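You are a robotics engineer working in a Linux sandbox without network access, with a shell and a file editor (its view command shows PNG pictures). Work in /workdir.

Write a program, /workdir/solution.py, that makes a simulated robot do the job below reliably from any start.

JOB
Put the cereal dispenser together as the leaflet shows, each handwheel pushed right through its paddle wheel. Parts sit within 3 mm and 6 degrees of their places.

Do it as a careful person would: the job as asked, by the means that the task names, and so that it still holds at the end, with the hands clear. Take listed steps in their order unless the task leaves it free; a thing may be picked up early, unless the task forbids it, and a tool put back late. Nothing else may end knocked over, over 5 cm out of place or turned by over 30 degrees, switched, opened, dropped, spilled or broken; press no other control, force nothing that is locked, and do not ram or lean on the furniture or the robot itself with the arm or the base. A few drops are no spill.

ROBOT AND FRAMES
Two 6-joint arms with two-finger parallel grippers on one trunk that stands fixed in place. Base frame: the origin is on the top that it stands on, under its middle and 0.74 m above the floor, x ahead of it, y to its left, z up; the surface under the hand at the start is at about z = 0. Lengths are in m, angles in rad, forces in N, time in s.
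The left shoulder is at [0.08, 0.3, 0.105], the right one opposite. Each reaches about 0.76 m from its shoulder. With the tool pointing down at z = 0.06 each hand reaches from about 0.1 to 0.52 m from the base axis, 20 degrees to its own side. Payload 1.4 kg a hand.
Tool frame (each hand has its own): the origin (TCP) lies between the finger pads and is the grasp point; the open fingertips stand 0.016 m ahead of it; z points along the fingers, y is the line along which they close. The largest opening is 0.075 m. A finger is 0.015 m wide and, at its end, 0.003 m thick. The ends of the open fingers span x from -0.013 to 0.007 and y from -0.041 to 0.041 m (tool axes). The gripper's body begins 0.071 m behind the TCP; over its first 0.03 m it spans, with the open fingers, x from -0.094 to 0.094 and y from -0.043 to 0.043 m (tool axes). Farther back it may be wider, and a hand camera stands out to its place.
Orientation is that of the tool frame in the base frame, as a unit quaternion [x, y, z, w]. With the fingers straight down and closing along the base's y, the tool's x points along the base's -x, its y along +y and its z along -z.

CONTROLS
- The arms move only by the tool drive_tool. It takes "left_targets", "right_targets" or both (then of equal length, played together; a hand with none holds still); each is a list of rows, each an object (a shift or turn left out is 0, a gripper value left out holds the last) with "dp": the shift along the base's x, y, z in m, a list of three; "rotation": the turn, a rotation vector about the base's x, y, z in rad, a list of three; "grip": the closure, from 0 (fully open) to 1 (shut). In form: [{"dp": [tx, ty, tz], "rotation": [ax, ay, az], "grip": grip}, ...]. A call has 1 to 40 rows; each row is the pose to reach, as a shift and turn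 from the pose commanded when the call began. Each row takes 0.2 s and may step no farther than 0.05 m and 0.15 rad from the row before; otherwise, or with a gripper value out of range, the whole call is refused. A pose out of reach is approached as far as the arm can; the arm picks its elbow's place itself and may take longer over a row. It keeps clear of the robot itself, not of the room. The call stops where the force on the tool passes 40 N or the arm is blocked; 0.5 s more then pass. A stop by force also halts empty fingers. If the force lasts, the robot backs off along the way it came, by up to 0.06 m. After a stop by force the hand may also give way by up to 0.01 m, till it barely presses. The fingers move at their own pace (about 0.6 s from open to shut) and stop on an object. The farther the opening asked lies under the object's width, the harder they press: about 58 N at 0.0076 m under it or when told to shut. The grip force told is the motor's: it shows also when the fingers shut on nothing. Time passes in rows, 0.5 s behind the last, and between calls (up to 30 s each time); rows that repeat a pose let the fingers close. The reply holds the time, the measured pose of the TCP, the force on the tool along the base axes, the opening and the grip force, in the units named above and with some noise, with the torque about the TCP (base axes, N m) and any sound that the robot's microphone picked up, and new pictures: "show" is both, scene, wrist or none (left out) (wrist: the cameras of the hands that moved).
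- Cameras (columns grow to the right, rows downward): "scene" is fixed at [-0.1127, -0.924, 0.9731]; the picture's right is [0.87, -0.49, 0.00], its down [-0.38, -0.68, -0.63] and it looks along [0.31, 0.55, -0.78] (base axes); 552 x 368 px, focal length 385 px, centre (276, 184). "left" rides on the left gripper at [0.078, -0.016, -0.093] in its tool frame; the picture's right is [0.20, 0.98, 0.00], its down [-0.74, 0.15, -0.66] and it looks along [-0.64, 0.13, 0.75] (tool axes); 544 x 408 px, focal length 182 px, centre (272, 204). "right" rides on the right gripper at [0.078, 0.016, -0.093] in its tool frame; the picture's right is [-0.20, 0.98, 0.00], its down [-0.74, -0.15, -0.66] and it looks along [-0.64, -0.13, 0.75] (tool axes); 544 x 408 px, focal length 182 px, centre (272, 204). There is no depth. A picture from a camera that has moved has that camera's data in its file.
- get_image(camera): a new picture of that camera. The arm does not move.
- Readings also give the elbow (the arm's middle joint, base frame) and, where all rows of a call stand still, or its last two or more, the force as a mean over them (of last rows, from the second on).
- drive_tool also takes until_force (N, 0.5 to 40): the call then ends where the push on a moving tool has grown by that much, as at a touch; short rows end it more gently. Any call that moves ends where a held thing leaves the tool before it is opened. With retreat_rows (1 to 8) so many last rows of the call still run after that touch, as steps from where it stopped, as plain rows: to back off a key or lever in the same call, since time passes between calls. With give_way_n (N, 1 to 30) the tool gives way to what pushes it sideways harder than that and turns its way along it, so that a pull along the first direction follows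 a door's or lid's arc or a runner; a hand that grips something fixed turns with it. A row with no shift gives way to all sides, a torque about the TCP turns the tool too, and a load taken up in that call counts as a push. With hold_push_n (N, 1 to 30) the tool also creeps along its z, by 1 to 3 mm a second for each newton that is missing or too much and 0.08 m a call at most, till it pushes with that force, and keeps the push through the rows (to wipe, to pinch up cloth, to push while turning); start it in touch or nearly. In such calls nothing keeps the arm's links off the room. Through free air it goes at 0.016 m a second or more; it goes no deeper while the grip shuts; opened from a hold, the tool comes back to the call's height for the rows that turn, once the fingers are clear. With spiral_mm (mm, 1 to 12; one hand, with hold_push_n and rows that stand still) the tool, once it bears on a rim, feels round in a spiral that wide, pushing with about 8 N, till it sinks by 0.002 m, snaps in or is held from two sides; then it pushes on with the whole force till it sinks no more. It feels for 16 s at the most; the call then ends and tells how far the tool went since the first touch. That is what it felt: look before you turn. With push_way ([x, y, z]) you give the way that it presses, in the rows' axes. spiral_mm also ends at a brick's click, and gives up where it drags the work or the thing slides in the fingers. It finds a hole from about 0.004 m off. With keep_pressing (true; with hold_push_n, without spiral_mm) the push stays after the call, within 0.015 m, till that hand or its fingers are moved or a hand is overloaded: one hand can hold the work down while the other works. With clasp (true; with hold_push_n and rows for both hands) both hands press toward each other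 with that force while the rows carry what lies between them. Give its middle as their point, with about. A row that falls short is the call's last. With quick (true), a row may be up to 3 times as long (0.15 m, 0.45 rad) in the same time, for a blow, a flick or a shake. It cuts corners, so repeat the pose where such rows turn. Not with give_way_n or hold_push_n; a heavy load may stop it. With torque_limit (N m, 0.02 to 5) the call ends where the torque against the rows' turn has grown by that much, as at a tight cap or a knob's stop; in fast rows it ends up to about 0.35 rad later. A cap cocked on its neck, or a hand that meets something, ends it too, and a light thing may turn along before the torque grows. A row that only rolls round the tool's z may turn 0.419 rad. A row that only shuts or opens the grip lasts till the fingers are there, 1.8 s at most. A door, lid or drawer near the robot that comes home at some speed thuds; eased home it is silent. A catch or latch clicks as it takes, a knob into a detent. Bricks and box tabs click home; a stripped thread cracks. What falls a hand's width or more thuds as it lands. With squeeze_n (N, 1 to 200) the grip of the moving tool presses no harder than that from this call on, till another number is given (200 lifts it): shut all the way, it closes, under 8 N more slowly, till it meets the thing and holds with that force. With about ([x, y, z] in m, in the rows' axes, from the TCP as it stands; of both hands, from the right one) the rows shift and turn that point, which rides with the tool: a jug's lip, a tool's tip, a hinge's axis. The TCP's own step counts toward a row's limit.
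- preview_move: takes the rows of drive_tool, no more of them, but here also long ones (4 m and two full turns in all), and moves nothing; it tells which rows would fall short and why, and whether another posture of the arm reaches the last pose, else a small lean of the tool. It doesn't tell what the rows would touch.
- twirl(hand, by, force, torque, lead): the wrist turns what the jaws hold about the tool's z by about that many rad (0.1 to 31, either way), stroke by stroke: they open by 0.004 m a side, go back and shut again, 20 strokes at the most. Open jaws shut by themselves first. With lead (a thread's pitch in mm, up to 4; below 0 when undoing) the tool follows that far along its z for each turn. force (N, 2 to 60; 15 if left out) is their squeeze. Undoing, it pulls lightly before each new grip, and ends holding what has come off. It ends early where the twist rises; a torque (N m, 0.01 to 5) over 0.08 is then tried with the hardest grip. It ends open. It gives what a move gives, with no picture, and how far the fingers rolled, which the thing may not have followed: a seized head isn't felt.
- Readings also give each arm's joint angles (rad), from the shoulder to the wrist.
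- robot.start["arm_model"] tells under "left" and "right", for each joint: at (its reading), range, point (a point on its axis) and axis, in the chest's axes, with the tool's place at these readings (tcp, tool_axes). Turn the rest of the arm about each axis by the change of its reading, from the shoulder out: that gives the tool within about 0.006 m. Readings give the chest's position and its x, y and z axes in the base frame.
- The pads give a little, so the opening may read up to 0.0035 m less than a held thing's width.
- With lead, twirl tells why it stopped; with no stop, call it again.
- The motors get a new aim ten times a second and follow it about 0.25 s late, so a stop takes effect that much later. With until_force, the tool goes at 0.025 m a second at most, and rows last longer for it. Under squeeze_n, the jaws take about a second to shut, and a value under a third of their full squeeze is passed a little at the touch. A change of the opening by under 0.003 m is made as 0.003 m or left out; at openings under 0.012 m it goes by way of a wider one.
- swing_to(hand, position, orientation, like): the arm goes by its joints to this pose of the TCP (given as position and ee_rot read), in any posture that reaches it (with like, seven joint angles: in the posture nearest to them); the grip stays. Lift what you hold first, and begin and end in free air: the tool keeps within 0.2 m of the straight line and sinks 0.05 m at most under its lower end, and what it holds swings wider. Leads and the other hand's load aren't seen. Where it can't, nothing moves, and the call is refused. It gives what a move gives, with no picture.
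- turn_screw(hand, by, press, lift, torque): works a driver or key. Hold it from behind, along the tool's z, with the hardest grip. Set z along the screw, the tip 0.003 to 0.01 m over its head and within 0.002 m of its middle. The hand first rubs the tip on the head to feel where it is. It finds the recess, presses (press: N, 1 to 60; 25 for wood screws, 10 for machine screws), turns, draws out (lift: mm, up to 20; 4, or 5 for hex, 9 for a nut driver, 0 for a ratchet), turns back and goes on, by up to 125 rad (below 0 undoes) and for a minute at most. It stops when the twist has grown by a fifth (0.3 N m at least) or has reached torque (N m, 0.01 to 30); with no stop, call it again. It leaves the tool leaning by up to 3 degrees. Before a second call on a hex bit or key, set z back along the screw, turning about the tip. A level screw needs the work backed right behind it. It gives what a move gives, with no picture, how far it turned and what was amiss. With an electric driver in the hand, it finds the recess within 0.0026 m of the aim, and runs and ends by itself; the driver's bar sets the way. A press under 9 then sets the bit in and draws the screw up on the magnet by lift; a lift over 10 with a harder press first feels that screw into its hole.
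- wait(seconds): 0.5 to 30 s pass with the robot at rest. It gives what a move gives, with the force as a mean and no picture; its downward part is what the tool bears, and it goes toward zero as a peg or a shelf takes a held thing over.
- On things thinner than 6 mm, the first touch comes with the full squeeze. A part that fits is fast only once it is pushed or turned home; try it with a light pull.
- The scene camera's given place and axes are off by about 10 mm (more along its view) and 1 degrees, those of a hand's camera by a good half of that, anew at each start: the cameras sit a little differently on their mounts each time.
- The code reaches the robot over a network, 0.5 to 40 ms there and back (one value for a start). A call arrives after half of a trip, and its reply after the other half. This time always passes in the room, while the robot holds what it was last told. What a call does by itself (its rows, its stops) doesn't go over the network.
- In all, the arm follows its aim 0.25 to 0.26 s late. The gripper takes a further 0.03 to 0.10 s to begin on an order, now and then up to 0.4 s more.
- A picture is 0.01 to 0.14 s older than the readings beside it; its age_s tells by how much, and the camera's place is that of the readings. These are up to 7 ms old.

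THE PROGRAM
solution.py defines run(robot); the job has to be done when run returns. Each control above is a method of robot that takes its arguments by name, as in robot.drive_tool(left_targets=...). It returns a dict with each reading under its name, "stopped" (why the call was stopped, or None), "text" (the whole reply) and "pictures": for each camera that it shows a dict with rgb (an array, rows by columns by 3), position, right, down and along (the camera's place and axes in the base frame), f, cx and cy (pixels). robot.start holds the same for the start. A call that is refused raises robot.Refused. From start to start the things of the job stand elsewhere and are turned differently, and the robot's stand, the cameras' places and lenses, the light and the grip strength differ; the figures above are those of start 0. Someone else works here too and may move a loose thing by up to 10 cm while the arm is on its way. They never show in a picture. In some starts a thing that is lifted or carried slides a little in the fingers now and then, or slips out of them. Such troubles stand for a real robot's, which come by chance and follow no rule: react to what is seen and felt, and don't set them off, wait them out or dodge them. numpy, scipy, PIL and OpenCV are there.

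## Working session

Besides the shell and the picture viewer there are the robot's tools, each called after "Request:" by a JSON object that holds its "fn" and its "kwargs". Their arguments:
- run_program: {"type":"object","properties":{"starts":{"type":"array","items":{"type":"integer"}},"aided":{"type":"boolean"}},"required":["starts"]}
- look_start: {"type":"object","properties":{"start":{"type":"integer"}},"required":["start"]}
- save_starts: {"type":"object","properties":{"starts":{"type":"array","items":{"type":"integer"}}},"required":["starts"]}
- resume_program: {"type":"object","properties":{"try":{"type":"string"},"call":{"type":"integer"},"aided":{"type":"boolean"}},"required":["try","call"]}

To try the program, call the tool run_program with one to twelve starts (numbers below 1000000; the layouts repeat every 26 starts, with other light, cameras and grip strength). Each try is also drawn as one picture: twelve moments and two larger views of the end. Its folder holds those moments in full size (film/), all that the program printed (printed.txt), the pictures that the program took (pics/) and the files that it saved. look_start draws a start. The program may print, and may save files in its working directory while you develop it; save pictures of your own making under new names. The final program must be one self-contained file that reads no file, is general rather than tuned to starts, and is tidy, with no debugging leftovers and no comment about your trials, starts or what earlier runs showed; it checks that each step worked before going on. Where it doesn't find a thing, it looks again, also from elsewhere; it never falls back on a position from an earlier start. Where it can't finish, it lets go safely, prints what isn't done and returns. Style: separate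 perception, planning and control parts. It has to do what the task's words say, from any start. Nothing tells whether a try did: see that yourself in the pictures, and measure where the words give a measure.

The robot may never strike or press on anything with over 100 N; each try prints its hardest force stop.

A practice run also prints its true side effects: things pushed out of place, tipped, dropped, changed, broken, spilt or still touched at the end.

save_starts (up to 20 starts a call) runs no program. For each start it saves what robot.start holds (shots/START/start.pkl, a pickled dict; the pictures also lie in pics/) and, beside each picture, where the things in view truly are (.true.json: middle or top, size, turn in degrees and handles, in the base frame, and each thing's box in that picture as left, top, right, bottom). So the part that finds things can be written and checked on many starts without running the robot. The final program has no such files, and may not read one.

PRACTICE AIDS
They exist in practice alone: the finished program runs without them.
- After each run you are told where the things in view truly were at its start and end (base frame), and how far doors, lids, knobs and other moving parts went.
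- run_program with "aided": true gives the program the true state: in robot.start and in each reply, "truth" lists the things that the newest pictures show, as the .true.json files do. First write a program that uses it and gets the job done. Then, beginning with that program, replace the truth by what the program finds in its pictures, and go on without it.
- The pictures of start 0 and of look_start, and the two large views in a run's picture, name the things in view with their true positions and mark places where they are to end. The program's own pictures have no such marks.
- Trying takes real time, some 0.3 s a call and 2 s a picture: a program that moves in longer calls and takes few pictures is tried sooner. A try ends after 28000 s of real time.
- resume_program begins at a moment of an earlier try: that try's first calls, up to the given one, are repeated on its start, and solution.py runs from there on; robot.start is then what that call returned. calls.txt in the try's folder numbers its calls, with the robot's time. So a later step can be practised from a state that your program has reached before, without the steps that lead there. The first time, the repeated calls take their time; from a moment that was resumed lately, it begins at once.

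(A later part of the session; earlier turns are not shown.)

```bash
cd /workdir; X="glide err|CHECKPOINT" N=45 W=220 tools/lg 042_start1 40 80; cat src/g_sight.py
```

```text
/workdir/runs/042_start1
 47 91 look right st 0.42/508
 49 94 grip 30 -> 30.1
 51 98 look right st 0.45/588
 51 98 DONE stand T [ 0. -0. 65.] yaw 0 tilt 0 z [0.0, 0.13] bel [ 0. -0. 2.] st [0.258, -0.131]
 51 98 MOVE paddle wheel right 7.2 [ 0.1 -0.12] [ 61. 34. 78. 67. 89. -112.] [ 71. -8. 131. 56. 90. 26.] plan 5s
 53 110 look right pawh 0.51/159
 55 114 look right !orli 0.06/259 !pawh 0.04/200
 55 114 TROUBLE the paddle wheel is not where it was T [-178. 60.1 19. ] yaw -16 tilt 90 z [0.0, 0.038] bel [ 0. 2. -1.] st [0.258, -0.131]
 56 114 look scene 
 60 129 look left 
 60 129 MOVE paddle wheel right 7.1 [ 0.1 -0.12] [ 61. 34. 78. 67. 90. -112.] [ 71. -8. 131. 56. 90. 26.] plan 1s
 64 144 look right pawh 0.48/161
 66 148 look right !orli 0.06/254 !pawh 0.04/198
 66 148 TROUBLE the paddle wheel is not where it was T [-178. 60.1 19. ] yaw -16 tilt 90 z [0.0, 0.038] bel [ 0. 2. -1.] st [0.258, -0.131]
 67 148 look scene 
 71 163 look left 
 71 163 MOVE paddle wheel right 7.1 [ 0.1 -0.12] [ 61. 34. 78. 67. 89. -112.] [ 71. -8. 131. 56. 90. 26.] plan 1s
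 75 177 look right pawh 0.47/161
 77 182 look right !orli 0.06/263 !pawh 0.04/202
 77 182 TROUBLE the paddle wheel is not where it was T [-178. 60.1 19. ] yaw -16 tilt 90 z [0.0, 0.038] bel [ 0. 2. -1.] st [0.258, -0.131]
 78 182 look scene 


# ======================================================================================
# Perception: following and finding the parts in a picture
# ======================================================================================

TABLE_LOW, TABLE_HIGH = np.array([-0.06, -0.92]), np.array([0.6, 0.41])
LEAFLET_X, LEAFLET_Y = 0.47, -0.25
FIT_FLOOR, FINGER_FLOOR = spread(0.2, 0.12), spread(0.5, 1.0)
STRAYS = {"held": [spread((3, 0.4, 3), (0.7, 5, 0.7)), spread((7, 1, 7), (2.5, 14, 2.5))],
          "lying": [spread((3, 3, 0.3), (0.3, 0.3, 3)), spread((10, 10, 0.3), (0.3, 0.3, 10))],
          "seated": [spread(2, 3), spread(6, 8)]}
ENOUGH_SUPPORT = {"haze": 0.3, "steel": 0.33}


def open_table(spots):
    """Whether places on the table are clear of the robot's trunk and of where the leaflet stands."""
    behind = (spots[..., 0] > LEAFLET_X) & (spots[..., 1] > LEAFLET_Y)
    return np.all((spots > TABLE_LOW) & (spots < TABLE_HIGH), -1) & (norm(spots) > 0.07) & ~behind


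def convincing(fit, strictness=1.0):
    enough = ENOUGH_SUPPORT.get(fit.shape.colour, 0.33) * strictness
    return fit.size >= 14 and fit.support >= enough and not fit.unproven.any()


class Sight:
    """One picture, from the scene camera or a hand's."""

    def __init__(self, world, name, picture):
        self.world, self.name, self.view, self.camera = world, name, View(picture), world.cameras[name]
        self.tool = world.tools.get(name)
        self.fits = {}

    def seen(self, pose):
        return inverse(self.camera.pose()) @ pose

    def calibrate_mount(self):
        """Learns from the fingers' outline how the camera sits on its gripper; it is least sure along its view."""
        believed, fingers = self.camera.local, finger_shape(self.name, self.tool.opening)
        held = [Screen(part.kind.shape, self.seen(part.pose())) for part in self.world.known() if part.parent is self.tool]
        deviation = np.sqrt(np.diag(self.world.belief.covariance)[self.camera.slots][2])
        tries = []
        for depth in (0, -1.8, 1.8) if deviation > 3 * MM else (0,):
            self.camera.local = believed @ frame(depth * deviation * UP)
            twists = self.tool.twists() - adjoint(self.camera.local) @ self.camera.twists()
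            doubt = self.world.belief.doubt(twists, FINGER_FLOOR)
            tries.append((Fit(self.view, fingers, inverse(self.camera.local), doubt, held), self.camera.local, twists))
        fit, local, twists = max(tries, key=lambda entry: entry[0].evidence)
        self.camera.local = local if convincing(fit, 1.3) else believed
        if convincing(fit, 1.3):
            self.world.belief.learn(twists, fit, FINGER_FLOOR)
        return fit

    def mask_robot(self, cell=4):
        view, balls = self.view, []
        for hand, tool in self.world.tools.items():
            centres, radii = arm_balls(hand, tool.joints(), tool.opening)
            balls += list(np.c_[centres, radii + 9 * MM][-len(LINK_RADII) if hand == self.name else 0:])
            balls += [np.r_[arm_chain(hand, tool.joints())[0][1], 0.075], np.r_[arm_root(hand) - 0.06 * UP, 0.055]]
        centres, radii = carry(self.seen(at()), np.array(balls)[:, :3]), np.array(balls)[:, 3]
        rays = unit(view.rays(np.mgrid[0:view.size[0]:cell, 0:view.size[1]:cell].T + cell / 2)).astype(np.float32)
        along = rays @ centres.T.astype(np.float32)
        touched = (along > 0) & (along ** 2 > norm(centres) ** 2 - radii ** 2) & (norm(centres) > 1.05 * radii)
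        depths = np.where(touched, along * rays[..., 2:], 9.0).min(-1).astype(np.float32)
        depths = cv2.resize(depths, view.size, interpolation=cv2.INTER_NEAREST)
        if self.tool:
            gripper = np.zeros(depths.shape, np.uint8)
            view.paint(gripper, carry(inverse(self.camera.local), finger_shape(self.name, self.tool.opening).triangles), 1)
            depths[cv2.dilate(gripper, np.ones((3, 3), np.uint8)) > 0] = 0
        view.cover_with(depths)

    def in_view(self, part):
        """Roughly how many pixels across the part looks, or 0 if it is out of the picture."""
        middle = carry(self.seen(part.pose()), part.kind.middle)
        slack = np.arcsin(min(part.kind.radius / norm(middle), 1))
        inside = np.all(np.arctan2(np.abs(middle[:2]), middle[2]) < np.arctan(self.view.size / 2 / self.view.f) + slack)
        return 2 * self.view.f * slack * inside

    def screens(self, part):
        mine = carry(self.seen(part.pose()), part.kind.middle)
        found = []
        for other in self.world.known():
            pose = self.seen(other.pose())
            middle = carry(pose, other.kind.middle)
            gap = norm(unit(middle) - unit(mine)) - other.kind.radius / norm(middle) - part.kind.radius / norm(mine)
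            if other is not part and gap < 0.1 and not (part.kind.shape.clear and other.kind is part.kind and other.parent is None):
                found.append(Screen(other.kind.shape, pose))
        return found

    def errors(self, part):
        """The twist of a part against the camera for each of the belief's errors."""
        return part.twists() - adjoint(inverse(self.seen(part.pose()))) @ self.camera.twists()

    def fit(self, part, stray=np.zeros(6), aligned=False):
        doubt = self.world.belief.doubt(self.errors(part), FIT_FLOOR) + part.looseness(stray)
        fit = Fit(self.view, part.kind.shape, self.seen(part.pose()), doubt, self.screens(part), aligned)
        fit.unproven &= not part.seated()
        return fit

    def learn(self, part, fit):
        self.world.belief.learn(self.errors(part), fit, FIT_FLOOR)
        self.fits[part] = fit
        part.credit += fit.evidence
        if self.tool:
            part.misses, part.sightings = 0, part.sightings + 1
        if part.name == "chute" and not part.seated():
            self.check_holes(part)

    def check_holes(self, chute):
        """A chute looks alike from all four sides but for the holes in two walls, which break their even shading."""
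        pose = self.seen(chute.pose())
        screens = [Screen(chute.kind.shape, pose)] + self.screens(chute)
        x, z = np.mgrid[-14:15:2, -10:11:2].reshape(2, -1)
        core, smooth = np.hypot(x, z) < 5, np.c_[x ** 0, x, z, x * x, x * z, z * z]
        for k, turn in enumerate(turns(rot_z, 4)):
            for face, rough, weight in ((29.1, 0.06, 1.0), (25.8, 0.13, 0.4)):
                spots = carry(pose @ turn, np.c_[x, np.full(len(x), face), HOLE_Z + z] * MM)
                shown, pixels = self.view.shows(spots), self.view.pixels(spots)
                for screen in screens:
                    shown[shown] = ~screen.hides(spots[shown])
                sharpness = np.linalg.svd(np.linalg.lstsq(smooth[:, :3], pixels, rcond=None)[0][1:])[1][1]
                if shown[core].all() and shown.mean() > 0.7 and sharpness > 0.22:
                    shades = self.view.sample(self.view.logs, pixels)
                    uneven = norm(shades - smooth @ np.linalg.lstsq(smooth[shown], shades[shown], rcond=None)[0])[core]
                    vote = 2 * ramp(np.log(np.sqrt(np.mean(uneven ** 2)) / rough + 1e-6), -0.6, 0.6) - 1
                    chute.holes_seen += (-1) ** k * vote * weight * min(sharpness / 0.6, 1)
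        if chute.holes_seen < 0:
            chute.turn_axes(ACROSS)
            chute.holes_seen *= -1

    def strays(self, part, fit):
        """Ways in which a part may have moved: its pose against its parent, the doubt of that, and how unlikely it is."""
        here, (near, far) = part.local, STRAYS["held" if part.held() else "seated" if part.parent else "lying"]
        found = [(here, near, 1), (here, far, 2)]
        if part.held():
            down = unit(-part.parent.pose()[2, :3] * [1, 0, 1])
            found += [(shifted(here, down * slide * MM), 0.4 * near, 1) for slide in (4, 8)]
        if part.held() and not convincing(fit):
            found += [(turned(rot_y(angle * DEG)) @ here, far, 3) for angle in (-50, -25, 25, 50)]
        if fit.support > 0.2:
            slides = [here @ frame(axis * slide * MM) for axis in np.eye(3)[fit.unproven] for slide in range(-96, 97, 12)]
            fixed = 1 if part.held() else 2
            found += [(pose, near, 2) for pose in slides if abs(pose[fixed, 3] - here[fixed, 3]) < 0.3 * apart(pose, here)]
        return found

    def track_stray(self, part, fit):
        """Takes the part to have moved if that suits the picture clearly better, along the unproven axes if there are any."""
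        merit = (lambda tried: tried.proofs[fit.unproven].min()) if fit.unproven.any() else lambda tried: tried.evidence
        best, least = (part.local, np.zeros(6)), max(merit(fit), 0)
        for part.local, stray, unlikely in self.strays(part, fit):
            moved = self.fit(part, stray)
            same_size = min(fit.size / max(moved.size, 1), 1) if convincing(fit, 1.15) else 1
            weighed = (same_size * merit(moved) - 1 - 2 * unlikely) / (1 + 0.12 * unlikely)
            if convincing(moved, 1.15) and moved.size > 30 and weighed > least:
                best, least = (part.local, stray), weighed
        part.local = best[0]
        part.loosen(best[1])
        return self.fit(part) if best[1].any() else fit

    def follow(self, part, watched):
        """Corrects the belief by where the part shows. A watched one, or a loose one that fits badly, may have moved."""
        fit = self.fit(part)
        plain, poor = fit.size > 40 and fit.contour.share_seen > 0.45, not convincing(fit, 1.15)
        if (watched and (poor or not part.kind.shape.clear)) if part.seated() else (watched or plain and poor):
            fit = self.track_stray(part, fit)
        if convincing(fit):
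            self.learn(part, fit)
        elif plain:
            part.misses += 1
            part.credit -= 0.2 * fit.size
        return fit

    def unexplained(self, colour, part):
        """The pixels of this colour that belong to neither the robot nor another known part."""
        taken = (self.view.cover < 0.25).astype(np.uint8)
        for other in self.world.known():
            if other is not part and other in self.fits and (other.kind is part.kind or not other.kind.shape.clear):
                self.view.paint(taken, carry(self.seen(other.pose()), other.kind.shape.triangles), 1)
        taken = cv2.dilate(taken, np.ones((5, 5), np.uint8))
        return (self.view.colours[colour] > 0.5) & (taken == 0) & (self.view.cover > 8)

    def on_table(self, pixels, height):
        pose = self.camera.pose()
        rays = self.view.rays(pixels) @ pose[:3, :3].T
        return pose[:3, 3] + rays * ((height - pose[2, 3]) / np.minimum(rays[..., 2:], -1e-3))

    def seeds(self, part, colour, height):
        """Places at that height over the table where a patch of the colour shows."""
        mask = self.unexplained(colour, part)
        spots = self.on_table(np.c_[columns, rows], height)[:, :2]
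        mask[rows, columns] = open_table(spots)
        scale = lambda spot: self.view.f / carry(self.seen(at()), spot)[..., 2].clip(0.05)
        if colour == "haze":
            grid = np.mgrid[0.08:0.57:0.045, -0.8:0.35:0.045, height:1:9].reshape(3, -1).T
            grid = grid[self.view.shows(carry(self.seen(at()), grid)) & (scale(grid) > 270) & open_table(grid[:, :2])]
            pixels = self.view.pixels(carry(self.seen(at()), grid))
            if not len(grid):
                return []
            filled = self.view.sample(cv2.blur(mask.astype(np.float32), (21, 21)), pixels)
            return [grid[k] for k in np.argsort(-filled)[:24] if filled[k] > 0.25]
        _, _, stats, centres = cv2.connectedComponentsWithStats(mask.astype(np.uint8))
        spots = self.on_table(centres[1:], height)
        areas = stats[1:, cv2.CC_STAT_AREA] / scale(spots) ** 2
        fitting = (areas > 1e-4) & (areas < 6 * part.kind.radius ** 2) & (stats[1:, cv2.CC_STAT_AREA] > 15)
        return [spots[k] for k in np.argsort(-areas) if fitting[k]][:6]

    def guesses(self, part, lies):
        """Poses in which the part might lie by the patches of its colour, the likeliest first."""
        kind, ranked = part.kind, []
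        step = np.clip(0.012 / kind.radius, 6 * DEG, 20 * DEG)
        for lie in lies:
            spun = lie @ kind.symmetries @ inverse(lie)
            period = 2 * np.pi / np.sum(spun[:, 2, 2] > 0.999)
            for colour, mark in kind.marks:
                mark = carry(lie, mark)
                for seed in self.seeds(part, colour, mark[2]):
                    distance = carry(self.seen(at()), seed)[2]
                    shifts = shift_grid(np.clip(self.view.f * min(0.5 * kind.radius, 0.03) / distance, 5, 40), 9)
                    best = (0.0, None)
                    for yaw in np.arange(0, period - 1e-6, step):
                        pose = frame(seed - rot_z(yaw) @ mark, rot_z(yaw)) @ lie
                        contour = Contour(self.view, kind.shape, self.seen(pose), [], 50)
                        if contour.share_seen > 0.3 and len(contour.points) > 10:
                            scores = contour.likeness(shifts) / np.sqrt(contour.length.sum())
                            if scores.max() > best[0]:
                                pixel = self.view.pixels(carry(self.seen(at()), seed)) + shifts[scores.argmax()]
                                best = (scores.max(), shifted(pose, self.on_table(pixel, mark[2]) - seed))
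                    if best[1] is not None:
                        ranked.append(best)
        return [pose for _, pose in sorted(ranked, key=lambda guess: -guess[0])]

    def find(self, part, lies):
        """Looks all over the picture for a part that is not where it was believed to be."""
        best, before = None, (part.parent, part.local, part.known, part.misses, self.world.belief.covariance.copy())
        others = [other for other in self.world.known() if other is not part and not other.held() and not other.misses]
        for guess in self.guesses(part, lies)[:2 + len(lies)]:
            part.lay(guess, 8, 6)
            mistaken = not self.tool and any(kind is part.kind and apart(pose, guess) < 0.04 for kind, pose in self.world.bare_spots)
            if not mistaken and not any(part.overlaps(other) or other.overlaps(part) for other in others):
                fit = self.fit(part, aligned=True)
                likely = convincing(fit, 1.2) and fit.contour.share_seen > 0.3
                if likely and open_table((self.camera.pose() @ fit.pose)[:2, 3]) and (best is None or fit.evidence > best[0].evidence):
                    best = (fit, guess)
        part.parent, part.local, part.known, part.misses, self.world.belief.covariance = before
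        if best:
            part.lay(best[1], 100, 30)
            part.sightings = part.credit = part.holes_seen = 0
            self.learn(part, best[0])
        return best is not None


class Eyes:
    """Takes pictures and keeps the belief about the parts up to date."""

    def __init__(self, robot, world):
        self.robot, self.world, self.views = robot, world, {}

    def would_show(self, hand, tool, parts):
        """How much of each of these parts' edges a hand's camera would see from a tool pose."""
        mount = self.world.cameras[hand].local
        poses = {part: inverse(mount) @ (part.local if part.parent is self.world.tools[hand] else inverse(tool) @ part.pose())
                 for part in self.world.known() if part.parent or part in parts}
        screens = {part: Screen(part.kind.shape, pose) for part, pose in poses.items()}
        return np.array([Contour(self.views[hand], part.kind.shape, poses[part],
                                 [screens[other] for other in screens if other is not part], 40).length.sum() for part in parts])

    def look(self, camera, watched=()):
        return self.study(camera, self.robot.get_image(camera=camera)["pictures"][camera], watched)

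    def study(self, camera, picture, watched=()):
        sight = Sight(self.world, camera, picture)
        if sight.tool:
            sight.calibrate_mount()
        sight.mask_robot()
        self.views[camera] = sight.view
        faint = lambda part: part.kind.shape.colour in ENOUGH_SUPPORT
        for part in sorted(self.world.known(), key=lambda part: (part in watched, faint(part), -sight.in_view(part))):
            if sight.in_view(part) > 15 and (sight.tool or not part.kind.shape.clear):
                sight.follow(part, part in watched)
        absent = set()
        for part in sorted(self.world.parts, key=lambda part: (faint(part), not part.known)):
            if any(other.parent is part for other in sight.fits):
                part.misses = 0
            astray = part.known and part.misses and part.parent is None and part not in sight.fits
            if (astray or not part.known) and (sight.tool or not part.kind.shape.clear):
                if part.kind in absent or not sight.find(part, part.kind.lies if part.fallen else part.kind.lies[:1]):
                    absent.add(part.kind)
                    if part.known and part.misses > 1 and sight.tool:
                        self.world.forget(part)
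        self.world.drop_doubles()
        return sight
```

```bash
cd /workdir; export OMP_NUM_THREADS=1 OPENBLAS_NUM_THREADS=1; cat tools/relook.py; python3 tools/relook.py 042_start1 53,55 1.5
```

```text
"""relook.py run n[,n..] [scale] [box] : redo looks offline and draw them"""
exec(open('/workdir/tools/dev.py').read())
def load(run,n):
    f=glob.glob(f'/workdir/runs/{run}/look_{n}_*.pkl')[-1] if str(n).isdigit() else f'/workdir/runs/{run}/look_{n}.pkl'
    r=loads(open(f,'rb').read())
    if r[2]['rgb'].ndim<3: r[2]['rgb']=cv2.imdecode(r[2]['rgb'],1)
    return r
def redo(run,n):
    W,cam,pic,watched,T=load(run,n); tried={}; fol=Sight.follow
    def fol2(s,part,w):
        f=fol(s,part,w); tried[part]=f; return f
    Sight.follow=fol2; s=Eyes(None,W).study(cam,pic,watched); Sight.follow=fol
    tried.update(s.fits); return W,s,tried,watched,T
if __name__=='__main__':
    run=min(glob.glob('/workdir/runs/%s*'%sys.argv[1]),key=len).split('/')[-1]; ims=[]
    sc=float(sys.argv[3]) if len(sys.argv)>3 else 1
    box=None if len(sys.argv)<5 else 'fit' if sys.argv[4]=='fit' else [int(v) for v in sys.argv[4].split(',')]
    for n in sys.argv[2].split(','):
        W,s,tried,watched,T=redo(run,n)
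        print(n,' '.join('%s%s %.2f/%d'%('' if p in s.fits else '!',short(p),f.support,f.size) for p,f in tried.items() if f.size))
        fs=[f for p,f in tried.items() if box!='fit' or p is watched[0]]
        ims.append(draw(s.view,fs if not os.environ.get('RAW') or box=='fit' else [],sc,box,text=n))
    sheet(ims,int(os.environ.get('COLS',min(len(ims),3 if sc!=1 else 2))))
53 br 0.58/327 orli 0.51/142 ch 0.42/15 orha 0.43/17 st 0.41/444 ho 0.48/312 pawh 0.51/159
55 br 0.46/397 !orli 0.06/259 orha 0.34/14 ho 0.55/352 !st 0.29/323 !pawh 0.04/200
```

View /workdir/view/a.png

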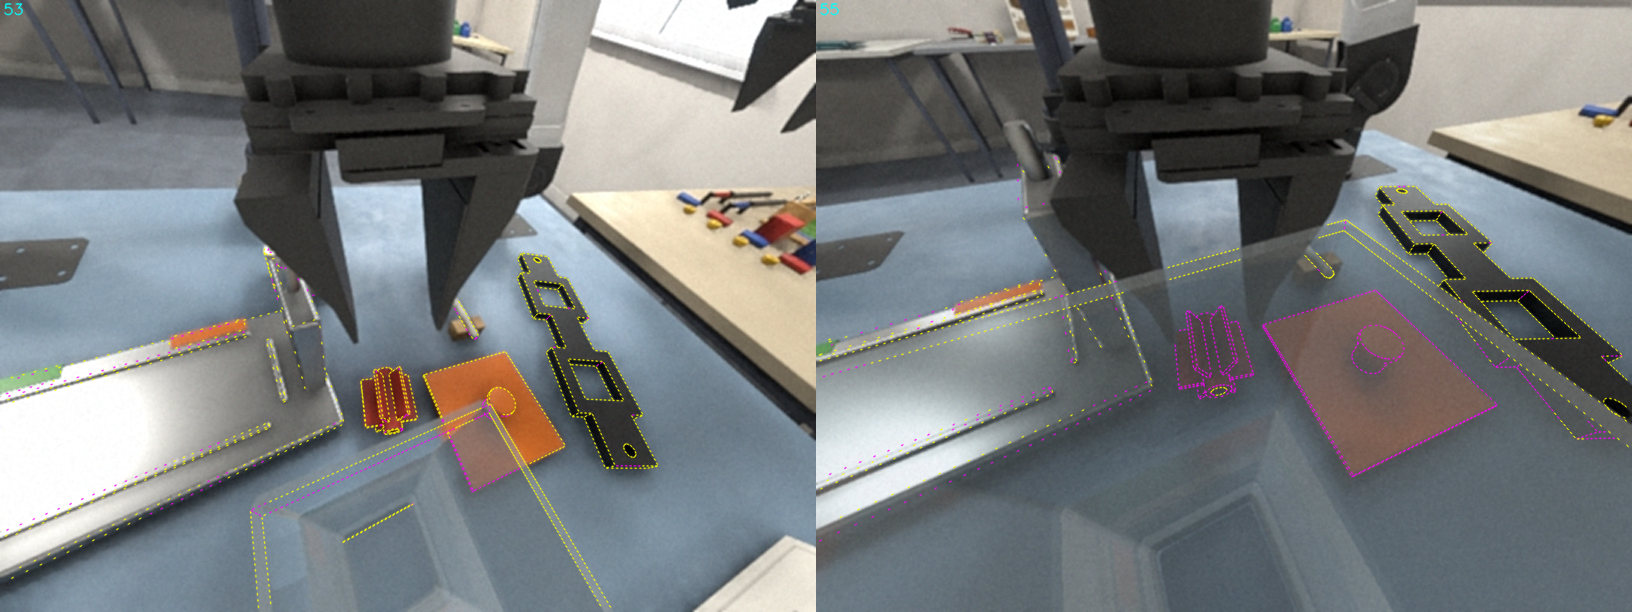

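```bash
cd /workdir; cat src/e_fit.py; cat src/j_room.py | head -120
```

```text
# ======================================================================================
# Perception: pictures and the fitting of shapes to their edges
# ======================================================================================

class View:
    """A picture with its lens, how well each pixel matches each of the parts' colours, and its edges."""

    MARGIN = 64

    def __init__(self, picture):
        self.rgb = np.asarray(picture["rgb"], np.float32)
        self.f, self.centre = picture["f"], np.array([picture["cx"], picture["cy"]]) - 0.5
        self.size = np.array(self.rgb.shape[1::-1])
        axes = np.c_[picture["right"], picture["down"], picture["along"]]
        self.told_pose = frame(picture["position"], Rotation.from_matrix(axes).as_matrix())
        self.image = cv2.GaussianBlur(self.rgb, (0, 0), 0.6)
        self.logs = np.log(cv2.GaussianBlur(self.rgb, (0, 0), 0.9) + 8)
        self.colours = self.match_colours()
        self.cover_with(np.full(self.rgb.shape[:2], 9.0, np.float32))

    def cover_with(self, depths):
        """Takes the depth of the robot in each pixel; its own gripper is at zero."""
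        self.cover, self.free = depths, (depths > 0).astype(np.float32)
        self.fields = {}

    def match_colours(self):
        r, g, b = cv2.split(self.logs)
        blue, light = b - r, (r + g + b) / 3
        top = ((blue > 0.15) & (blue < 0.65) & (g > r) & (g < b + 0.03) & (light > 4.2))[::3, ::3]
        top_blue, top_light = (float(np.median(m[::3, ::3][top])) for m in (blue, light)) if top.sum() > 300 else (0.35, 4.9)
        vivid = ramp(r - np.minimum(g, b), 0.45, 0.75)
        yellowish = ramp((g - b) / np.maximum(r - b, 0.1), 0.2, 0.4)
        neutral = ramp(blue / top_blue, 0.75, 0.45) * ramp(np.maximum(r, g) - b, 0.4, 0.25)
        grey = ramp(np.maximum(np.maximum(r, g), b) - np.minimum(np.minimum(r, g), b), 0.5, 0.35)
        return {"red": vivid * (1 - yellowish),
                "orange": np.maximum(ramp(r - b, 0.7, 1.0), ramp(r - g, 0.24, 0.36) * ramp(r - b, 0.4, 0.55)) * yellowish,
                "green": ramp(g - np.maximum(r, b), 0.15, 0.35),
                "black": ramp(light - top_light, -0.45, -0.75) * grey,
                "finger": ramp(light - top_light, 0.0, -0.5) * grey,
                "white": neutral * ramp(light - top_light, -0.75, -0.35),
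                "steel": neutral,
                "haze": ramp(blue / top_blue, 0.95, 0.7) * ramp(light - top_light, -0.6, -0.3) * grey}

    def field(self, colour):
        """A padded, blurred map of edge directions (as doubled angles) and of the slope of a colour."""
        if "edges" not in self.fields:
            dx, dy = (cv2.Sobel(self.logs, cv2.CV_32F, *d, scale=0.125) for d in ((1, 0), (0, 1)))
            xx, xy, yy = (cv2.transform(m, np.ones((1, 3))) for m in (dx * dx, dx * dy, dy * dy))
            self.fields["edges"] = [m / (xx + yy + 2.5e-4) * self.free for m in (xx - yy, 2 * xy)]
        if colour not in self.fields:
            slopes = [cv2.Sobel(self.colours[colour], cv2.CV_32F, *d, scale=-0.6) * self.free for d in ((1, 0), (0, 1))]
            stack = cv2.GaussianBlur(cv2.merge(self.fields["edges"] + slopes), (0, 0), 1.4)
            self.fields[colour] = cv2.copyMakeBorder(stack, *[self.MARGIN] * 4, cv2.BORDER_CONSTANT)
        return self.fields[colour]

    def pixels(self, points):
        return self.f * points[..., :2] / np.maximum(points[..., 2:], 1e-3) + self.centre

    def rays(self, pixels):
        slopes = (np.asarray(pixels, float) - self.centre) / self.f
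        return np.concatenate([slopes, np.ones_like(slopes[..., :1])], -1)

    @staticmethod
    def sample(image, pixels):
        grid = pixels.astype(np.float32).reshape(len(pixels), -1, 2)
        values = cv2.remap(image, grid, None, cv2.INTER_LINEAR, borderMode=cv2.BORDER_REPLICATE)
        return values if pixels.ndim == 3 else values[:, 0]

    def shows(self, points):
        pixels = self.pixels(points)
        inside = (points[:, 2] > 0.02) & np.all((pixels > 2) & (pixels < self.size - 3), axis=1)
        columns, rows = np.round(pixels[inside]).astype(int).T
        inside[inside] = points[inside, 2] < self.cover[rows, columns]
        return inside

    def paint(self, image, triangles, value):
        """Fills triangles that are given in the camera's axes."""
        for corners in self.pixels(triangles[triangles[..., 2].min(1) > 0.01]):
            cv2.fillConvexPoly(image, np.round(corners).astype(np.int32), value)


class Screen:
    """Tells which points, in the camera's axes, lie behind a shape."""

    def __init__(self, shape, pose):
        corners = carry(pose, shape.triangles)
        crossed = np.cross(corners[:, [1, 2, 0]], corners[:, [2, 0, 1]])
        volume = np.einsum("ij,ij->i", crossed[:, 0], corners[:, 0])
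        facing = volume < -1e-12
        self.weights = (crossed[facing] / volume[facing, None, None]).transpose(1, 2, 0).astype(np.float32)
        self.middle = corners.reshape(-1, 3).mean(0)
        self.radius = norm(corners.reshape(-1, 3) - self.middle).max()

    def hides(self, points, slack=0.7 * MM):
        hidden, distance = np.zeros(len(points), bool), norm(points)
        near = (points @ self.middle / distance) ** 2 > self.middle @ self.middle - self.radius ** 2
        if near.any() and self.weights.size:
            a, b, c = (points[near] * (1 - slack / distance[near, None])).astype(np.float32) @ self.weights
            hidden[near] = np.any((np.minimum(np.minimum(a, b), c) >= 0) & (a + b + c > 1), axis=1)
        return hidden


class Contour:
    """Points along the edges of a shape that the camera should see, with the edges found near them."""

    SPACING = 3.0

    def __init__(self, view, shape, pose, screens, most=260):
        self.view, self.shape = view, shape
        a, b = carry(pose, shape.edges[:, 0]), carry(pose, shape.edges[:, 1])
        left, right = (shape.edges[:, k] @ pose[:3, :3].T for k in (2, 3))
        facing = np.stack([np.sum(n * (a + b), 1) for n in (left, right)])
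        outline = facing.prod(0) < 0
        wanted = (outline | ((facing.min(0) < 0) & ~shape.outline_only)) & (np.maximum(a[:, 2], b[:, 2]) > 0.02)
        ends = [np.clip(view.pixels(p), -150, view.size + 150) for p in (a, b)]
        length = norm(ends[0] - ends[1]) * wanted
        spacing = max(self.SPACING, length.sum() / (2.5 * most))
        steps = np.where(length > 0.25 * spacing, np.maximum(np.round(length / spacing), 1), 0).astype(int)
        edge = np.repeat(np.arange(len(a)), steps)
        share = (np.arange(len(edge)) - np.repeat(np.cumsum(steps) - steps, steps) + 0.5) / steps[edge]
        points = a[edge] + share[:, None] * (b - a)[edge]
        own = Screen(shape, pose)
        unhidden = ~own.hides(points)
        keep = unhidden & view.shows(points)
        plane = np.cross(a, b)
        plane *= np.where(np.sum(plane * (left + right), 1) < 0, -1, 1)[:, None]
        normals = unit(plane[edge, :2])
        both = left + right
        crest = unit(np.where(outline[:, None], plane, both))
        bevels = shape.bevels[:len(a)]
        rounding = bevels[:, None] * (crest - both / np.maximum(1 + np.sum(left * right, 1), 0.3)[:, None])
        step_out = np.c_[normals, np.zeros(len(edge))] * points[:, 2:] / view.f
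        for screen in screens:
            keep[keep] = ~(screen.hides(points[keep]) | screen.hides((points + 2 * step_out)[keep], 3 * MM))
        self.share_seen = keep.sum() / max(unhidden.sum(), 1)
        self.edge, self.points, self.normals = edge[keep], (points + rounding[edge])[keep], normals[keep]
        self.outline, self.directions = outline[self.edge], unit(shape.edges[self.edge, 1] - shape.edges[self.edge, 0])
        self.outer = self.outline & ~own.hides((points + 1.5 * step_out)[keep] * 50)
        vague = (bevels * ~outline)[self.edge] * view.f / self.points[:, 2]
        self.length = np.minimum(length / np.maximum(steps, 1) / self.SPACING, 1.5)[self.edge] / (1 + (vague / 2) ** 2)
        self.pixels = view.pixels(self.points)

    def slopes(self, normals=None):
        """How far each point moves across its edge, in pixels, for a twist in the camera's axes."""
        normals, depth = self.normals if normals is None else normals, self.points[:, 2:]
        along = np.c_[normals, -np.sum(normals * self.points[:, :2], 1) / depth[:, 0]] * self.view.f / depth
        return np.c_[along, np.cross(self.points, along)]

    def likeness(self, shifts):
        """A rough measure of how well the contour suits the picture at each of these shifts."""
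        rows = slice(None, None, max(1, len(self.points) // 80))
        field, (nx, ny) = self.view.field(self.shape.colour), self.normals[rows].T
        spots = np.round(self.pixels[rows]).astype(int) + self.view.MARGIN
        index = (spots @ [1, field.shape[1]])[:, None] + shifts @ [1, field.shape[1]]
        wanted = np.c_[nx * nx - ny * ny, 2 * nx * ny, self.normals[rows] * self.outer[rows, None]]
        total = (field.reshape(-1, 4)[index] @ wanted[:, :, None].astype(np.float32))[..., 0].mean(0)
        return total * self.length.sum()

    def search(self, reach, most=4):
        """Finds the picture's edges near each point, and how well each suits the shape."""
        view, count = self.view, len(self.points)
        offsets = np.arange(-reach - 1.5, reach + 1.6, 0.5)
        grid = self.pixels[:, None] + offsets[:, None] * self.normals[:, None]
        tangent = self.normals[:, None, ::-1] * [1, -1]
        profile = sum(view.sample(view.image, grid + k * tangent) for k in (-1, 0, 1)) / 3
        order = np.arange(count)
        together = (self.edge[:, None] == self.edge) & (np.abs(order[:, None] - order) <= (4 if self.shape.clear else 1))
        pooled = together.sum(1)
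        profile = ((together / pooled[:, None]).astype(np.float32) @ profile.reshape(count, -1)).reshape(profile.shape)
        change, third = profile[:, 2:] - profile[:, :-2], np.full(3, 1 / 3, np.float32)
        strength = np.sqrt(np.maximum(2 * change ** 2 @ third - (change @ third) ** 2, 0))
        floor = (0.9 + 0.006 * profile[:, 2:-2] @ third) * (0.4 + 1.3 / np.sqrt(pooled))[:, None]
        mid, before, after = strength[:, 1:-1], strength[:, :-2], strength[:, 2:]
        ratio = mid / floor
        merit = np.where((mid > before) & (mid >= after), ramp(ratio, 0.6, 1.2) * ratio / (ratio + 1.5), 0)
        place = offsets[2:-2] + 0.25 * (before - after) / np.minimum(before - 2 * mid + after, -1e-6)
        spots, out = grid[:, 2:-2], 1.6 * self.normals[:, None]
        merit *= view.sample(view.free, spots + out) * view.sample(view.free, spots - out)
        colours = np.array(self.shape.edge_colours)[self.edge]
        for colour in set(colours) & set(view.colours):
            rows = colours == colour
            inner, outer = (view.sample(view.colours[colour], (spots + k * out)[rows]) for k in (-1, 1))
            border = self.outer if colour == self.shape.colour else self.outline
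            suits = np.where(border[rows, None], inner * (1 - 0.7 * outer), 0.6 * np.maximum(inner, outer))
            least = {"steel": 0.35, "black": 0.3, "haze": 0.7}.get(colour, 0.1)
            merit[rows] *= least + (1 - least) * suits
        best = np.argsort(-merit, 1)[:, :most]
        self.offsets, self.merits = np.take_along_axis(place, best, 1), np.take_along_axis(merit, best, 1)

    def found(self):
        """For each point, the merit of the edge that lies right on it."""
        return np.max(self.merits * np.exp(-0.5 * (self.offsets / 0.9) ** 2), 1)


def shift_grid(reach, most=12):
    steps = np.unique(np.round(np.linspace(-reach, reach, 2 * int(min(reach / 1.5, most)) + 1))).astype(int)
    return np.stack(np.meshgrid(steps, steps), -1).reshape(-1, 2)


class Fit:
    """Brings a shape's edges onto the picture's.

    The shape is expected at a pose in the camera's axes, and off it by a twist with the covariance
    doubt. That twist is root @ unknowns, the unknowns being standard normal beforehand.
    """

    def __init__(self, view, shape, expected, doubt, screens, aligned=False):
        self.view, self.shape, self.expected, self.screens = view, shape, expected, screens
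        self.root = np.linalg.cholesky(doubt)
        self.unknowns, self.information, self.scatter = np.zeros(6), np.eye(6), np.eye(6)
        self.support = self.size = self.evidence = 0.0
        self.proofs, self.unproven = np.zeros(3), np.zeros(3, bool)
        if self.trace():
            self.slide(aligned)
        if self.trace() and self.blur() > 1.2:
            self.explore()
        for reach, widths in ((4, (1.5, 1.0)), (3, (0.8, 0.6, 0.6))):
            if self.trace():
                self.search(reach)
                self.unknowns = self.climb(self.unknowns[None], widths)[0][0]
        if self.trace():
            self.judge()

    def judge(self):
        """Rates the result. One of the shape's axes is unproven if the edges that run across it are not found."""
        self.contour.search(2, 2)
        found, lengths = self.contour.found(), self.contour.length
        self.size = lengths.sum()
        self.support = found @ lengths / self.size
        self.evidence = self.size * (self.support - 0.15) - 0.5 * self.unknowns @ self.unknowns
        across = (1 - self.contour.directions ** 2) * lengths[:, None]
        self.proofs = (found - 0.15) @ across
        self.unproven = (across.sum(0) >= 10) & (found @ across < 0.4 * self.support * across.sum(0))

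    def likelihood(self):
        """What the picture alone tells of the twist, as an information matrix and vector."""
        back = np.linalg.inv(self.root)
        return back.T @ (self.information - np.eye(6)) @ back, back.T @ self.information @ self.unknowns

    def trace(self):
        self.pose = nudged(self.expected, self.root @ self.unknowns)
        self.contour = Contour(self.view, self.shape, self.pose, self.screens)
        self.twists = adjoint(self.pose) @ self.root
        self.slopes = self.contour.slopes() @ self.twists
        return len(self.slopes) > 5

    def blur(self):
        """How far, in pixels, the edges may still be from where they are traced."""
        return np.percentile(norm(self.slopes @ self.scatter), 80)

    def search(self, reach):
        self.contour.search(reach)
        self.targets = self.contour.offsets + (self.slopes @ self.unknowns)[:, None]

    def slide(self, aligned):
        """Where the whole contour may lie far off, first finds the shift that suits it."""
        count = len(self.slopes)
        drift = np.array([self.contour.slopes(np.tile(n, (count, 1))).mean(0) for n in np.eye(2)]) @ self.twists
        covariance = drift @ drift.T + 4 * np.eye(2)
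        reach = min(3 * np.sqrt(np.linalg.eigvalsh(covariance)[-1]), self.view.MARGIN - 1)
        if reach > 13:
            shifts, weights = shift_grid(3 if aligned else reach, 22), np.linalg.inv(covariance)
            best = shifts[np.argmax(self.contour.likeness(shifts) - 0.5 * np.sum(shifts @ weights * shifts, 1))]
            self.unknowns = drift.T @ weights @ best
            self.scatter = np.linalg.cholesky(np.eye(6) - drift.T @ weights @ drift)

    def weigh(self, tries, width, rows=slice(None)):
        misses = self.targets[rows] - (tries @ self.slopes[rows].T)[..., None]
        return self.contour.merits[rows] * np.exp(-0.5 * (misses / width) ** 2)

    def climb(self, tries, widths):
        for width in widths:
            weights = self.weigh(tries, width)
            weight = weights.max(2) * self.contour.length / max(width, 1.0) ** 2
            targets = self.targets[np.arange(len(self.targets)), weights.argmax(2)]
            weighted = self.slopes.T * weight[:, None]
            information = weighted @ self.slopes + np.eye(6)
            tries = np.linalg.solve(information, weighted @ targets[..., None])[..., 0]
        self.information = information[0]
        return tries, self.weigh(tries, widths[-1]).max(2) @ self.contour.length - 0.5 * np.sum(tries ** 2, 1)

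    def explore(self, draws=500, kept=12):
        blur = self.blur()
        self.search(int(np.clip(2.8 * blur, 4, 30)))
        tries = self.unknowns + np.random.default_rng(0).normal(size=(draws, 6)) @ self.scatter.T
        tries[0] = self.unknowns
        width, rows = float(np.clip(blur / 2.5, 1.2, 4)), slice(None, None, max(1, len(self.slopes) // 70))
        scores = self.weigh(tries, width, rows).max(2) @ self.contour.length[rows]
        scores[0] = np.inf
        tries, scores = self.climb(tries[np.argsort(-scores)[:kept]], np.geomspace(width, 0.8, 6))
        self.unknowns = tries[np.argmax(scores)]


# ======================================================================================
# Planning: keeping clear of the room
# ======================================================================================

FIXTURES = [(at(0, 0, 55), (48, 48, 55)), (at(-45, 0, 250), (45, 30, 150)),
            (at(60, 300, 10), (36, 100, 10)), (at(60, -300, 10), (36, 100, 10)),
            (at(470, 100, 0, rot_y(25 * DEG)) @ at(50, 0, 150), (50, 350, 150))]
FAR_ENOUGH, FINGER_TRUST, TREMOR_ROOM, OVERHEAD = 0.06, 6 * MM, 3 * MM, 0.165
FOOT_OFFSET, FOOT_HALF = np.array([0.007, 0, 0]), np.array([0.029, 0.109, 0.062])
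OWN_RADII = np.r_[0.047, LINK_RADII[:5] - 4 * MM]
LEVERS = np.array([0.5, 0.5, 0.4, 0.3, 0.25, 0.15])


class Room:
    """Boxes around the fixtures, the parts of a layout and the arm that rests."""

    def __init__(self, layout, extras):
        boxes = [(pose, np.array(half) * MM, None) for pose, half in FIXTURES + extras]
        boxes += [(pose @ frame(centre), half, part) for part, pose in layout.items() for centre, half in part.kind.shape.boxes]
        poses, self.halves, self.owners = (np.array(column) for column in zip(*boxes))
        self.centres, self.axes = poses[:, :3, 3], poses[:, :3, :3]
        self.reach = (np.abs(self.axes) @ self.halves[..., None])[..., 0] + FAR_ENOUGH

    def gaps(self, points, trusted=()):
        """Each point's distance from the nearest box; the trusted parts count as a little farther off."""
        flat = points.reshape(-1, 3)
        near = np.all((self.centres + self.reach > flat.min(0)) & (self.centres - self.reach < flat.max(0)), 1)
        axes = self.axes[near].transpose(2, 0, 1)
        local = axes.astype(np.float32) @ flat.T.astype(np.float32) - np.sum(axes * self.centres[near], 2, np.float32)[..., None]
        outside = np.maximum(np.abs(local) - self.halves[near].T[..., None].astype(np.float32), 0)
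        distances = np.sqrt(np.sum(outside * outside, 0))
        distances[[owner in trusted for owner in self.owners[near]]] += FINGER_TRUST
        return distances.min(0, initial=1.0).reshape(points.shape[:-1])

    def floor_gaps(self, points, below=0.14, cell=4 * MM):
        """Each point's distance, as seen from above, from the boxes that begin below that height."""
        free = np.ones(np.ceil((TABLE_HIGH - TABLE_LOW) / cell).astype(int)[::-1], np.uint8)
        signs = np.stack(np.meshgrid(*3 * [(-1, 1)]), -1).reshape(-1, 3)
        for centre, axes, half in zip(self.centres, self.axes, self.halves):
            corners = centre + signs * half @ axes.T
            if corners[:, 2].min() < below:
                cv2.fillConvexPoly(free, cv2.convexHull(np.round((corners[:, :2] - TABLE_LOW) / cell).astype(np.int32)), 0)
        gaps = cv2.distanceTransform(np.pad(free[1:-1, 1:-1], 1), cv2.DIST_L2, 5) * cell
        cells = np.clip(np.round((points[..., :2] - TABLE_LOW) / cell).astype(int), 0, np.array(free.shape[::-1]) - 1)
        return gaps[cells[..., 1], cells[..., 0]]


class Body:
    """An arm in a room, with its opening and the points of what it carries, in the tool's axes."""

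    def __init__(self, tool, room, opening, load=np.zeros((0, 3))):
        self.hand, self.spare, self.room, self.laden = tool.hand, tool.spare, room, len(load) > 0
        self.misreading = tool.misreading()
        self.balls = np.concatenate([gripper_balls(tool.hand, opening), np.c_[load, np.full(len(load), 2 * MM)]])

    def own_gaps(self, q):
        """The gaps from the hand to the arm's own shoulder, links and foot; the robot goes by its readings for these."""
        points, axes, tool = arm_chain(self.hand, q - self.misreading)
        hand, own = carry(tool, self.balls[:, :3]), np.concatenate([points[:, 1:2], link_centres(points, axes)[:, :5]], 1)
        foot = norm(np.maximum(np.abs(hand - (arm_root(self.hand) + FOOT_OFFSET) * [1, 1, 0]) - FOOT_HALF, 0))
        return np.minimum((norm(hand[:, :, None] - own[:, None]) - OWN_RADII).min(2), foot) - self.balls[:, 3] - TREMOR_ROOM

    def clearance(self, q, trusted=None):
        """The least gap to the room and to the arm itself. Fingers may come near the trusted parts and the table."""
        points, axes, tool = arm_chain(self.hand, q)
        hand, radii = carry(tool, self.balls[:, :3]), self.balls[:, 3]
        fingers, rest = hand[:, :FINGER_COUNT], hand[:, FINGER_COUNT:]
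        credit = 0.0 if trusted is None else FINGER_TRUST
        gaps = [np.minimum(self.room.gaps(fingers, trusted or ()), fingers[..., 2] + credit) - radii[:FINGER_COUNT],
                np.minimum(self.room.gaps(rest), rest[..., 2]) - radii[FINGER_COUNT:],
                self.room.gaps(link_centres(points, axes)) - LINK_RADII, self.own_gaps(q)]
        return np.minimum(np.concatenate(gaps, 1).min(1), FAR_ENOUGH)


def posture(hand, azimuth, radius, height, pitch):
    """Joint angles that put the tool that far from the shoulder's axis and over the table, leaning outward."""
    pose = frame(arm_root(hand) * [1, 1, 0], rot_z(azimuth)) @ frame(np.stack([radius, 0 * radius, height], -1), rot_y(-pitch) @ FINGERS_DOWN)
    return joints_for(hand, pose)


def arm_boxes(hand, q):
    """Boxes, as (pose, half sizes in millimetres), around an arm; the robot wants much room at its links."""
    points, axes, tool = arm_chain(hand, q)
    boxes = [(frame(centre), 3 * [radius / MM + 45 - 15 * (k < 3)]) for k, (centre, radius) in enumerate(zip(link_centres(points, axes), LINK_RADII))]
    return boxes + [(frame(arm_root(hand) - 0.03 * UP), (48, 48, 78)), (tool @ at(6, 0, -115), (103, 50, 50)),
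                    (tool @ at(-30, 0, -26), (45, 50, 42))]


def between(start, end, spacing):
    shares = np.linspace(0, 1, int(np.abs(end - start) @ LEVERS / spacing) + 2)
    return start + shares[:, None] * (end - start)


def dense(path, spacing):
    return np.concatenate([between(a, b, spacing)[:-1] for a, b in zip(path, path[1:])] + [path[-1:]])


class Route:
    """Finds a way between two postures. An empty hand keeps over the height of all loose things where it can."""

    def __init__(self, body, start, goal):
        self.body, self.ends, self.climb = body, np.array([start, goal]), 0.0
        self.end_gaps, self.end_tools = body.clearance(self.ends), tool_pose(body.hand, self.ends)

    def lay_nodes(self):
        """Postures near each end, and travelling postures in between."""
        body, tools = self.body, self.end_tools
        nearby = [shifted(tool, height * way) for tool in tools for way in (UP, -tool[:3, 2])
                  for height in (0.015, 0.03, 0.05, 0.08, 0.11)]
        random = np.random.default_rng(0)
        for tool in tools:
            sizes = random.uniform(0.1, 1, (130, 1))
            shifts = sizes * (0.13 * UP + 0.05 * random.normal(size=(130, 3)))
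            twists = Rotation.from_rotvec(sizes * 0.25 * random.normal(size=(130, 3))).as_matrix()
            nearby += list(frame(tool[:3, 3] + shifts, twists @ tool[:3, :3]))
        radius, height, pitch = np.meshgrid(np.arange(0.13, 0.42, 0.07), np.arange(0.07, 0.45, 0.06), np.arange(0, 61, 20) * DEG)
        levels = posture(body.hand, 0.0, radius.ravel(), height.ravel(), pitch.ravel())
        nodes, groups = [joints_for(body.hand, np.array(nearby))], [-1 - np.arange(len(nearby))]
```

```bash
cd /workdir; X="CHECKPOINT" N=45 W=220 tools/lg 042_start25 84 125; X="CHECKPOINT" N=30 W=220 tools/lg 042_start6 60 82
```

```text
/workdir/runs/042_start25
 84 188 grip 0 -> 35.4
 85 190 glide err [ 1.3 -1. -3.6] [-0. -0.3 0.1] F [0.0, -0.1, -0.7]
 86 190 look left br 0.56/460
 88 193 look scene 
 89 193 look left br 0.58/460
 91 196 look left br 0.57/460
 92 199 glide err [-0.2 1.7 1.9] [ 0.7 -0.2 -0.3] F [0.9, 0.1, -0.8]
 94 200 grip 49 -> 49.4
 95 203 glide err [ 1.6 -1.8 -1.3] [-0.4 -0.6 -0.2] F [0.5, -0.8, -0.4]
 96 203 look left br 0.52/527
 96 203 DONE bridge T [-470.7 -136.5 6. ] yaw 95 tilt 0 z [0.0, 0.012] bel [-2. 2. 1.] st [0.311, -0.319]
 96 203 MOVE bridge right 4.0 seat [74. 47. 61. 70. 89. 65.] [-14. -3. 106. 75. 90. 71.] plan 1s
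 99 216 look right br 0.57/444
101 221 look right br 0.57/516
102 226 TEXT stopped in row 19 (right hand): the force on the tool passed its limit at 40 N (the readings are from after the stop); the commanded pose is now the measured one stops so far: 1, the hardest at 40 N | stoppe
104 227 grip 58 -> 57.8
105 231 glide err [-0.5 0.4 -4.6] [-0.3 0.1 0.4] F [2.2, 4.3, 0.7]
105 231 TROUBLE the right arm stopped in row 19 (right hand): the force on the tool passed its limit at 40 N (the readings are from after the stop); the commanded pose is now the measured one T [-470.7 -136.5 6. ] yaw 95
106 231 look scene 
106 231 MOVE bridge right 5.8 seat [74. 47. 61. 70. 90. 65.] [-14. -3. 106. 75. 90. 71.] plan 1s
108 235 look right br 0.59/512
109 241 glide err [-0.4 0.4 -0.3] [-0. 0.1 0.2] F [1.7, 2.9, 0.5]
110 242 grip 0 -> 35.4
111 246 glide err [-0.2 -3.2 -9.8] [-1.1 -0.2 -0.2] F [-0.2, -2.7, -2.2]
112 246 look right br 0.55/442
114 253 look scene 
115 253 look right st 0.58/359 br 0.65/441
117 259 look right st 0.60/307 br 0.59/441
119 265 glide err [-1.8 0.5 -0.6] [ 0.3 0.5 -0. ] F [-1.0, 0.2, -1.9]
119 265 misfit@23 2.1 -0.1 [-0.7 -1.8 -0.6 -0.5 0.3 -0. ]
120 268 glide err [ 0.7 0.3 -0.9] [-0. 0.5 0.1] F [1.1, 0.9, -1.7]
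120 268 misfit@23 0.9 -0.7 [-0.2 0.6 -0.9 -0.5 0. 0.1]
121 268 look right br 0.60/441
121 268 misfit@23 1.4 -1.2 [ 0. 1.1 -1.3 -0.3 -0. 0.1]
122 271 glide err [ 0.1 0.1 -0.1] [-0.1 0.2 0.1] F [0.6, 0.1, -1.2]
122 271 misfit@23 0.3 0.1 [-0.1 0. -0.1 -0.2 -0.1 0.1]
123 271 look right br 0.60/441
123 271 misfit@23 0.6 -0.1 [ 0.1 0.3 -0.2 -0. -0.1 0.1]
124 274 glide err [-0.6 -0.7 0.9] [-0.1 -0.2 -0.1] F [0.7, 0.7, -0.7]
124 274 misfit@13 1.0 1.1 [ 0.7 -0.6 0.9 0.2 -0.1 -0.1]
125 274 look right br 0.59/441
125 274 misfit@13 0.6 1.3 [ 0.4 -0.4 1.2 0.3 -0. -0. ]
/workdir/runs/042_start6
 61 113 grip 30 -> 29.9
 62 117 glide err [ 2.7 0.7 -1.9] [-0.1 -0.5 0. ] F [-1.2, -0.4, -1.1]
 63 117 look right st 0.57/546
 63 117 DONE stand T [-0. -0. 65.] yaw 0 tilt 0 z [0.0, 0.13] bel [ 0. -0. 2.] st [0.325, -0.241]
 63 117 MOVE tray right 3.3 seat [-67. 38. 78. 41. 69. -41.] [ -1. -8. 131. 52. 59. -83.] plan 6s
 65 128 look right tr 0.63/249
 67 132 look right tr 0.57/351
 68 136 glide err [0.8 0.8 0.3] [ 0. -0.1 0.1] F [0.8, 1.1, -0.2]
 69 136 look right tr 0.56/343
 70 142 glide err [ 0.3 -0.4 1.1] [-0. -0.3 -0. ] F [0.4, -2.3, 0.1]
 71 143 grip 0 -> 2.3
 72 147 glide err [-1.6 2.6 -7.1] [ 1.2 0.9 -0.2] F [0.1, -1.0, -0.9]
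 73 147 look right tr 0.57/281
 74 150 TEXT stopped in row 6 (right hand): the held thing left the tool; the commanded pose is now the measured one stopped in row 6 (right hand): the held thing left the tool; the commanded pose is now the measured one
 74 150 TROUBLE the right arm stopped in row 6 (right hand): the held thing left the tool; the commanded pose is now the measured one T [543.8 18.4 27. ] yaw 74 tilt 2 z [0.014, 0.039] bel [-57. 21. 122.] st [0.325, -0.2
 75 150 look right !tr 0.06/280
 76 150 look right !tr 0.06/282
 77 150 FOUND tray scene [ 319. -733. 10.] T [504.6 25.7 19. ] yaw 75 tilt 14 z [0.0, 0.039] bel [-12. 20. -7.] st [0.325, -0.241]
 77 150 look scene +tr 0.43/45
 79 154 look right +tr 0.52/161
 79 154 MOVE tray right 3.4 seat [-59. 47. 58. 65. 84. -36.] [ 10. 13. 108. 61. 99. 107.] plan 1s
 81 157 look right tr 0.50/207
```

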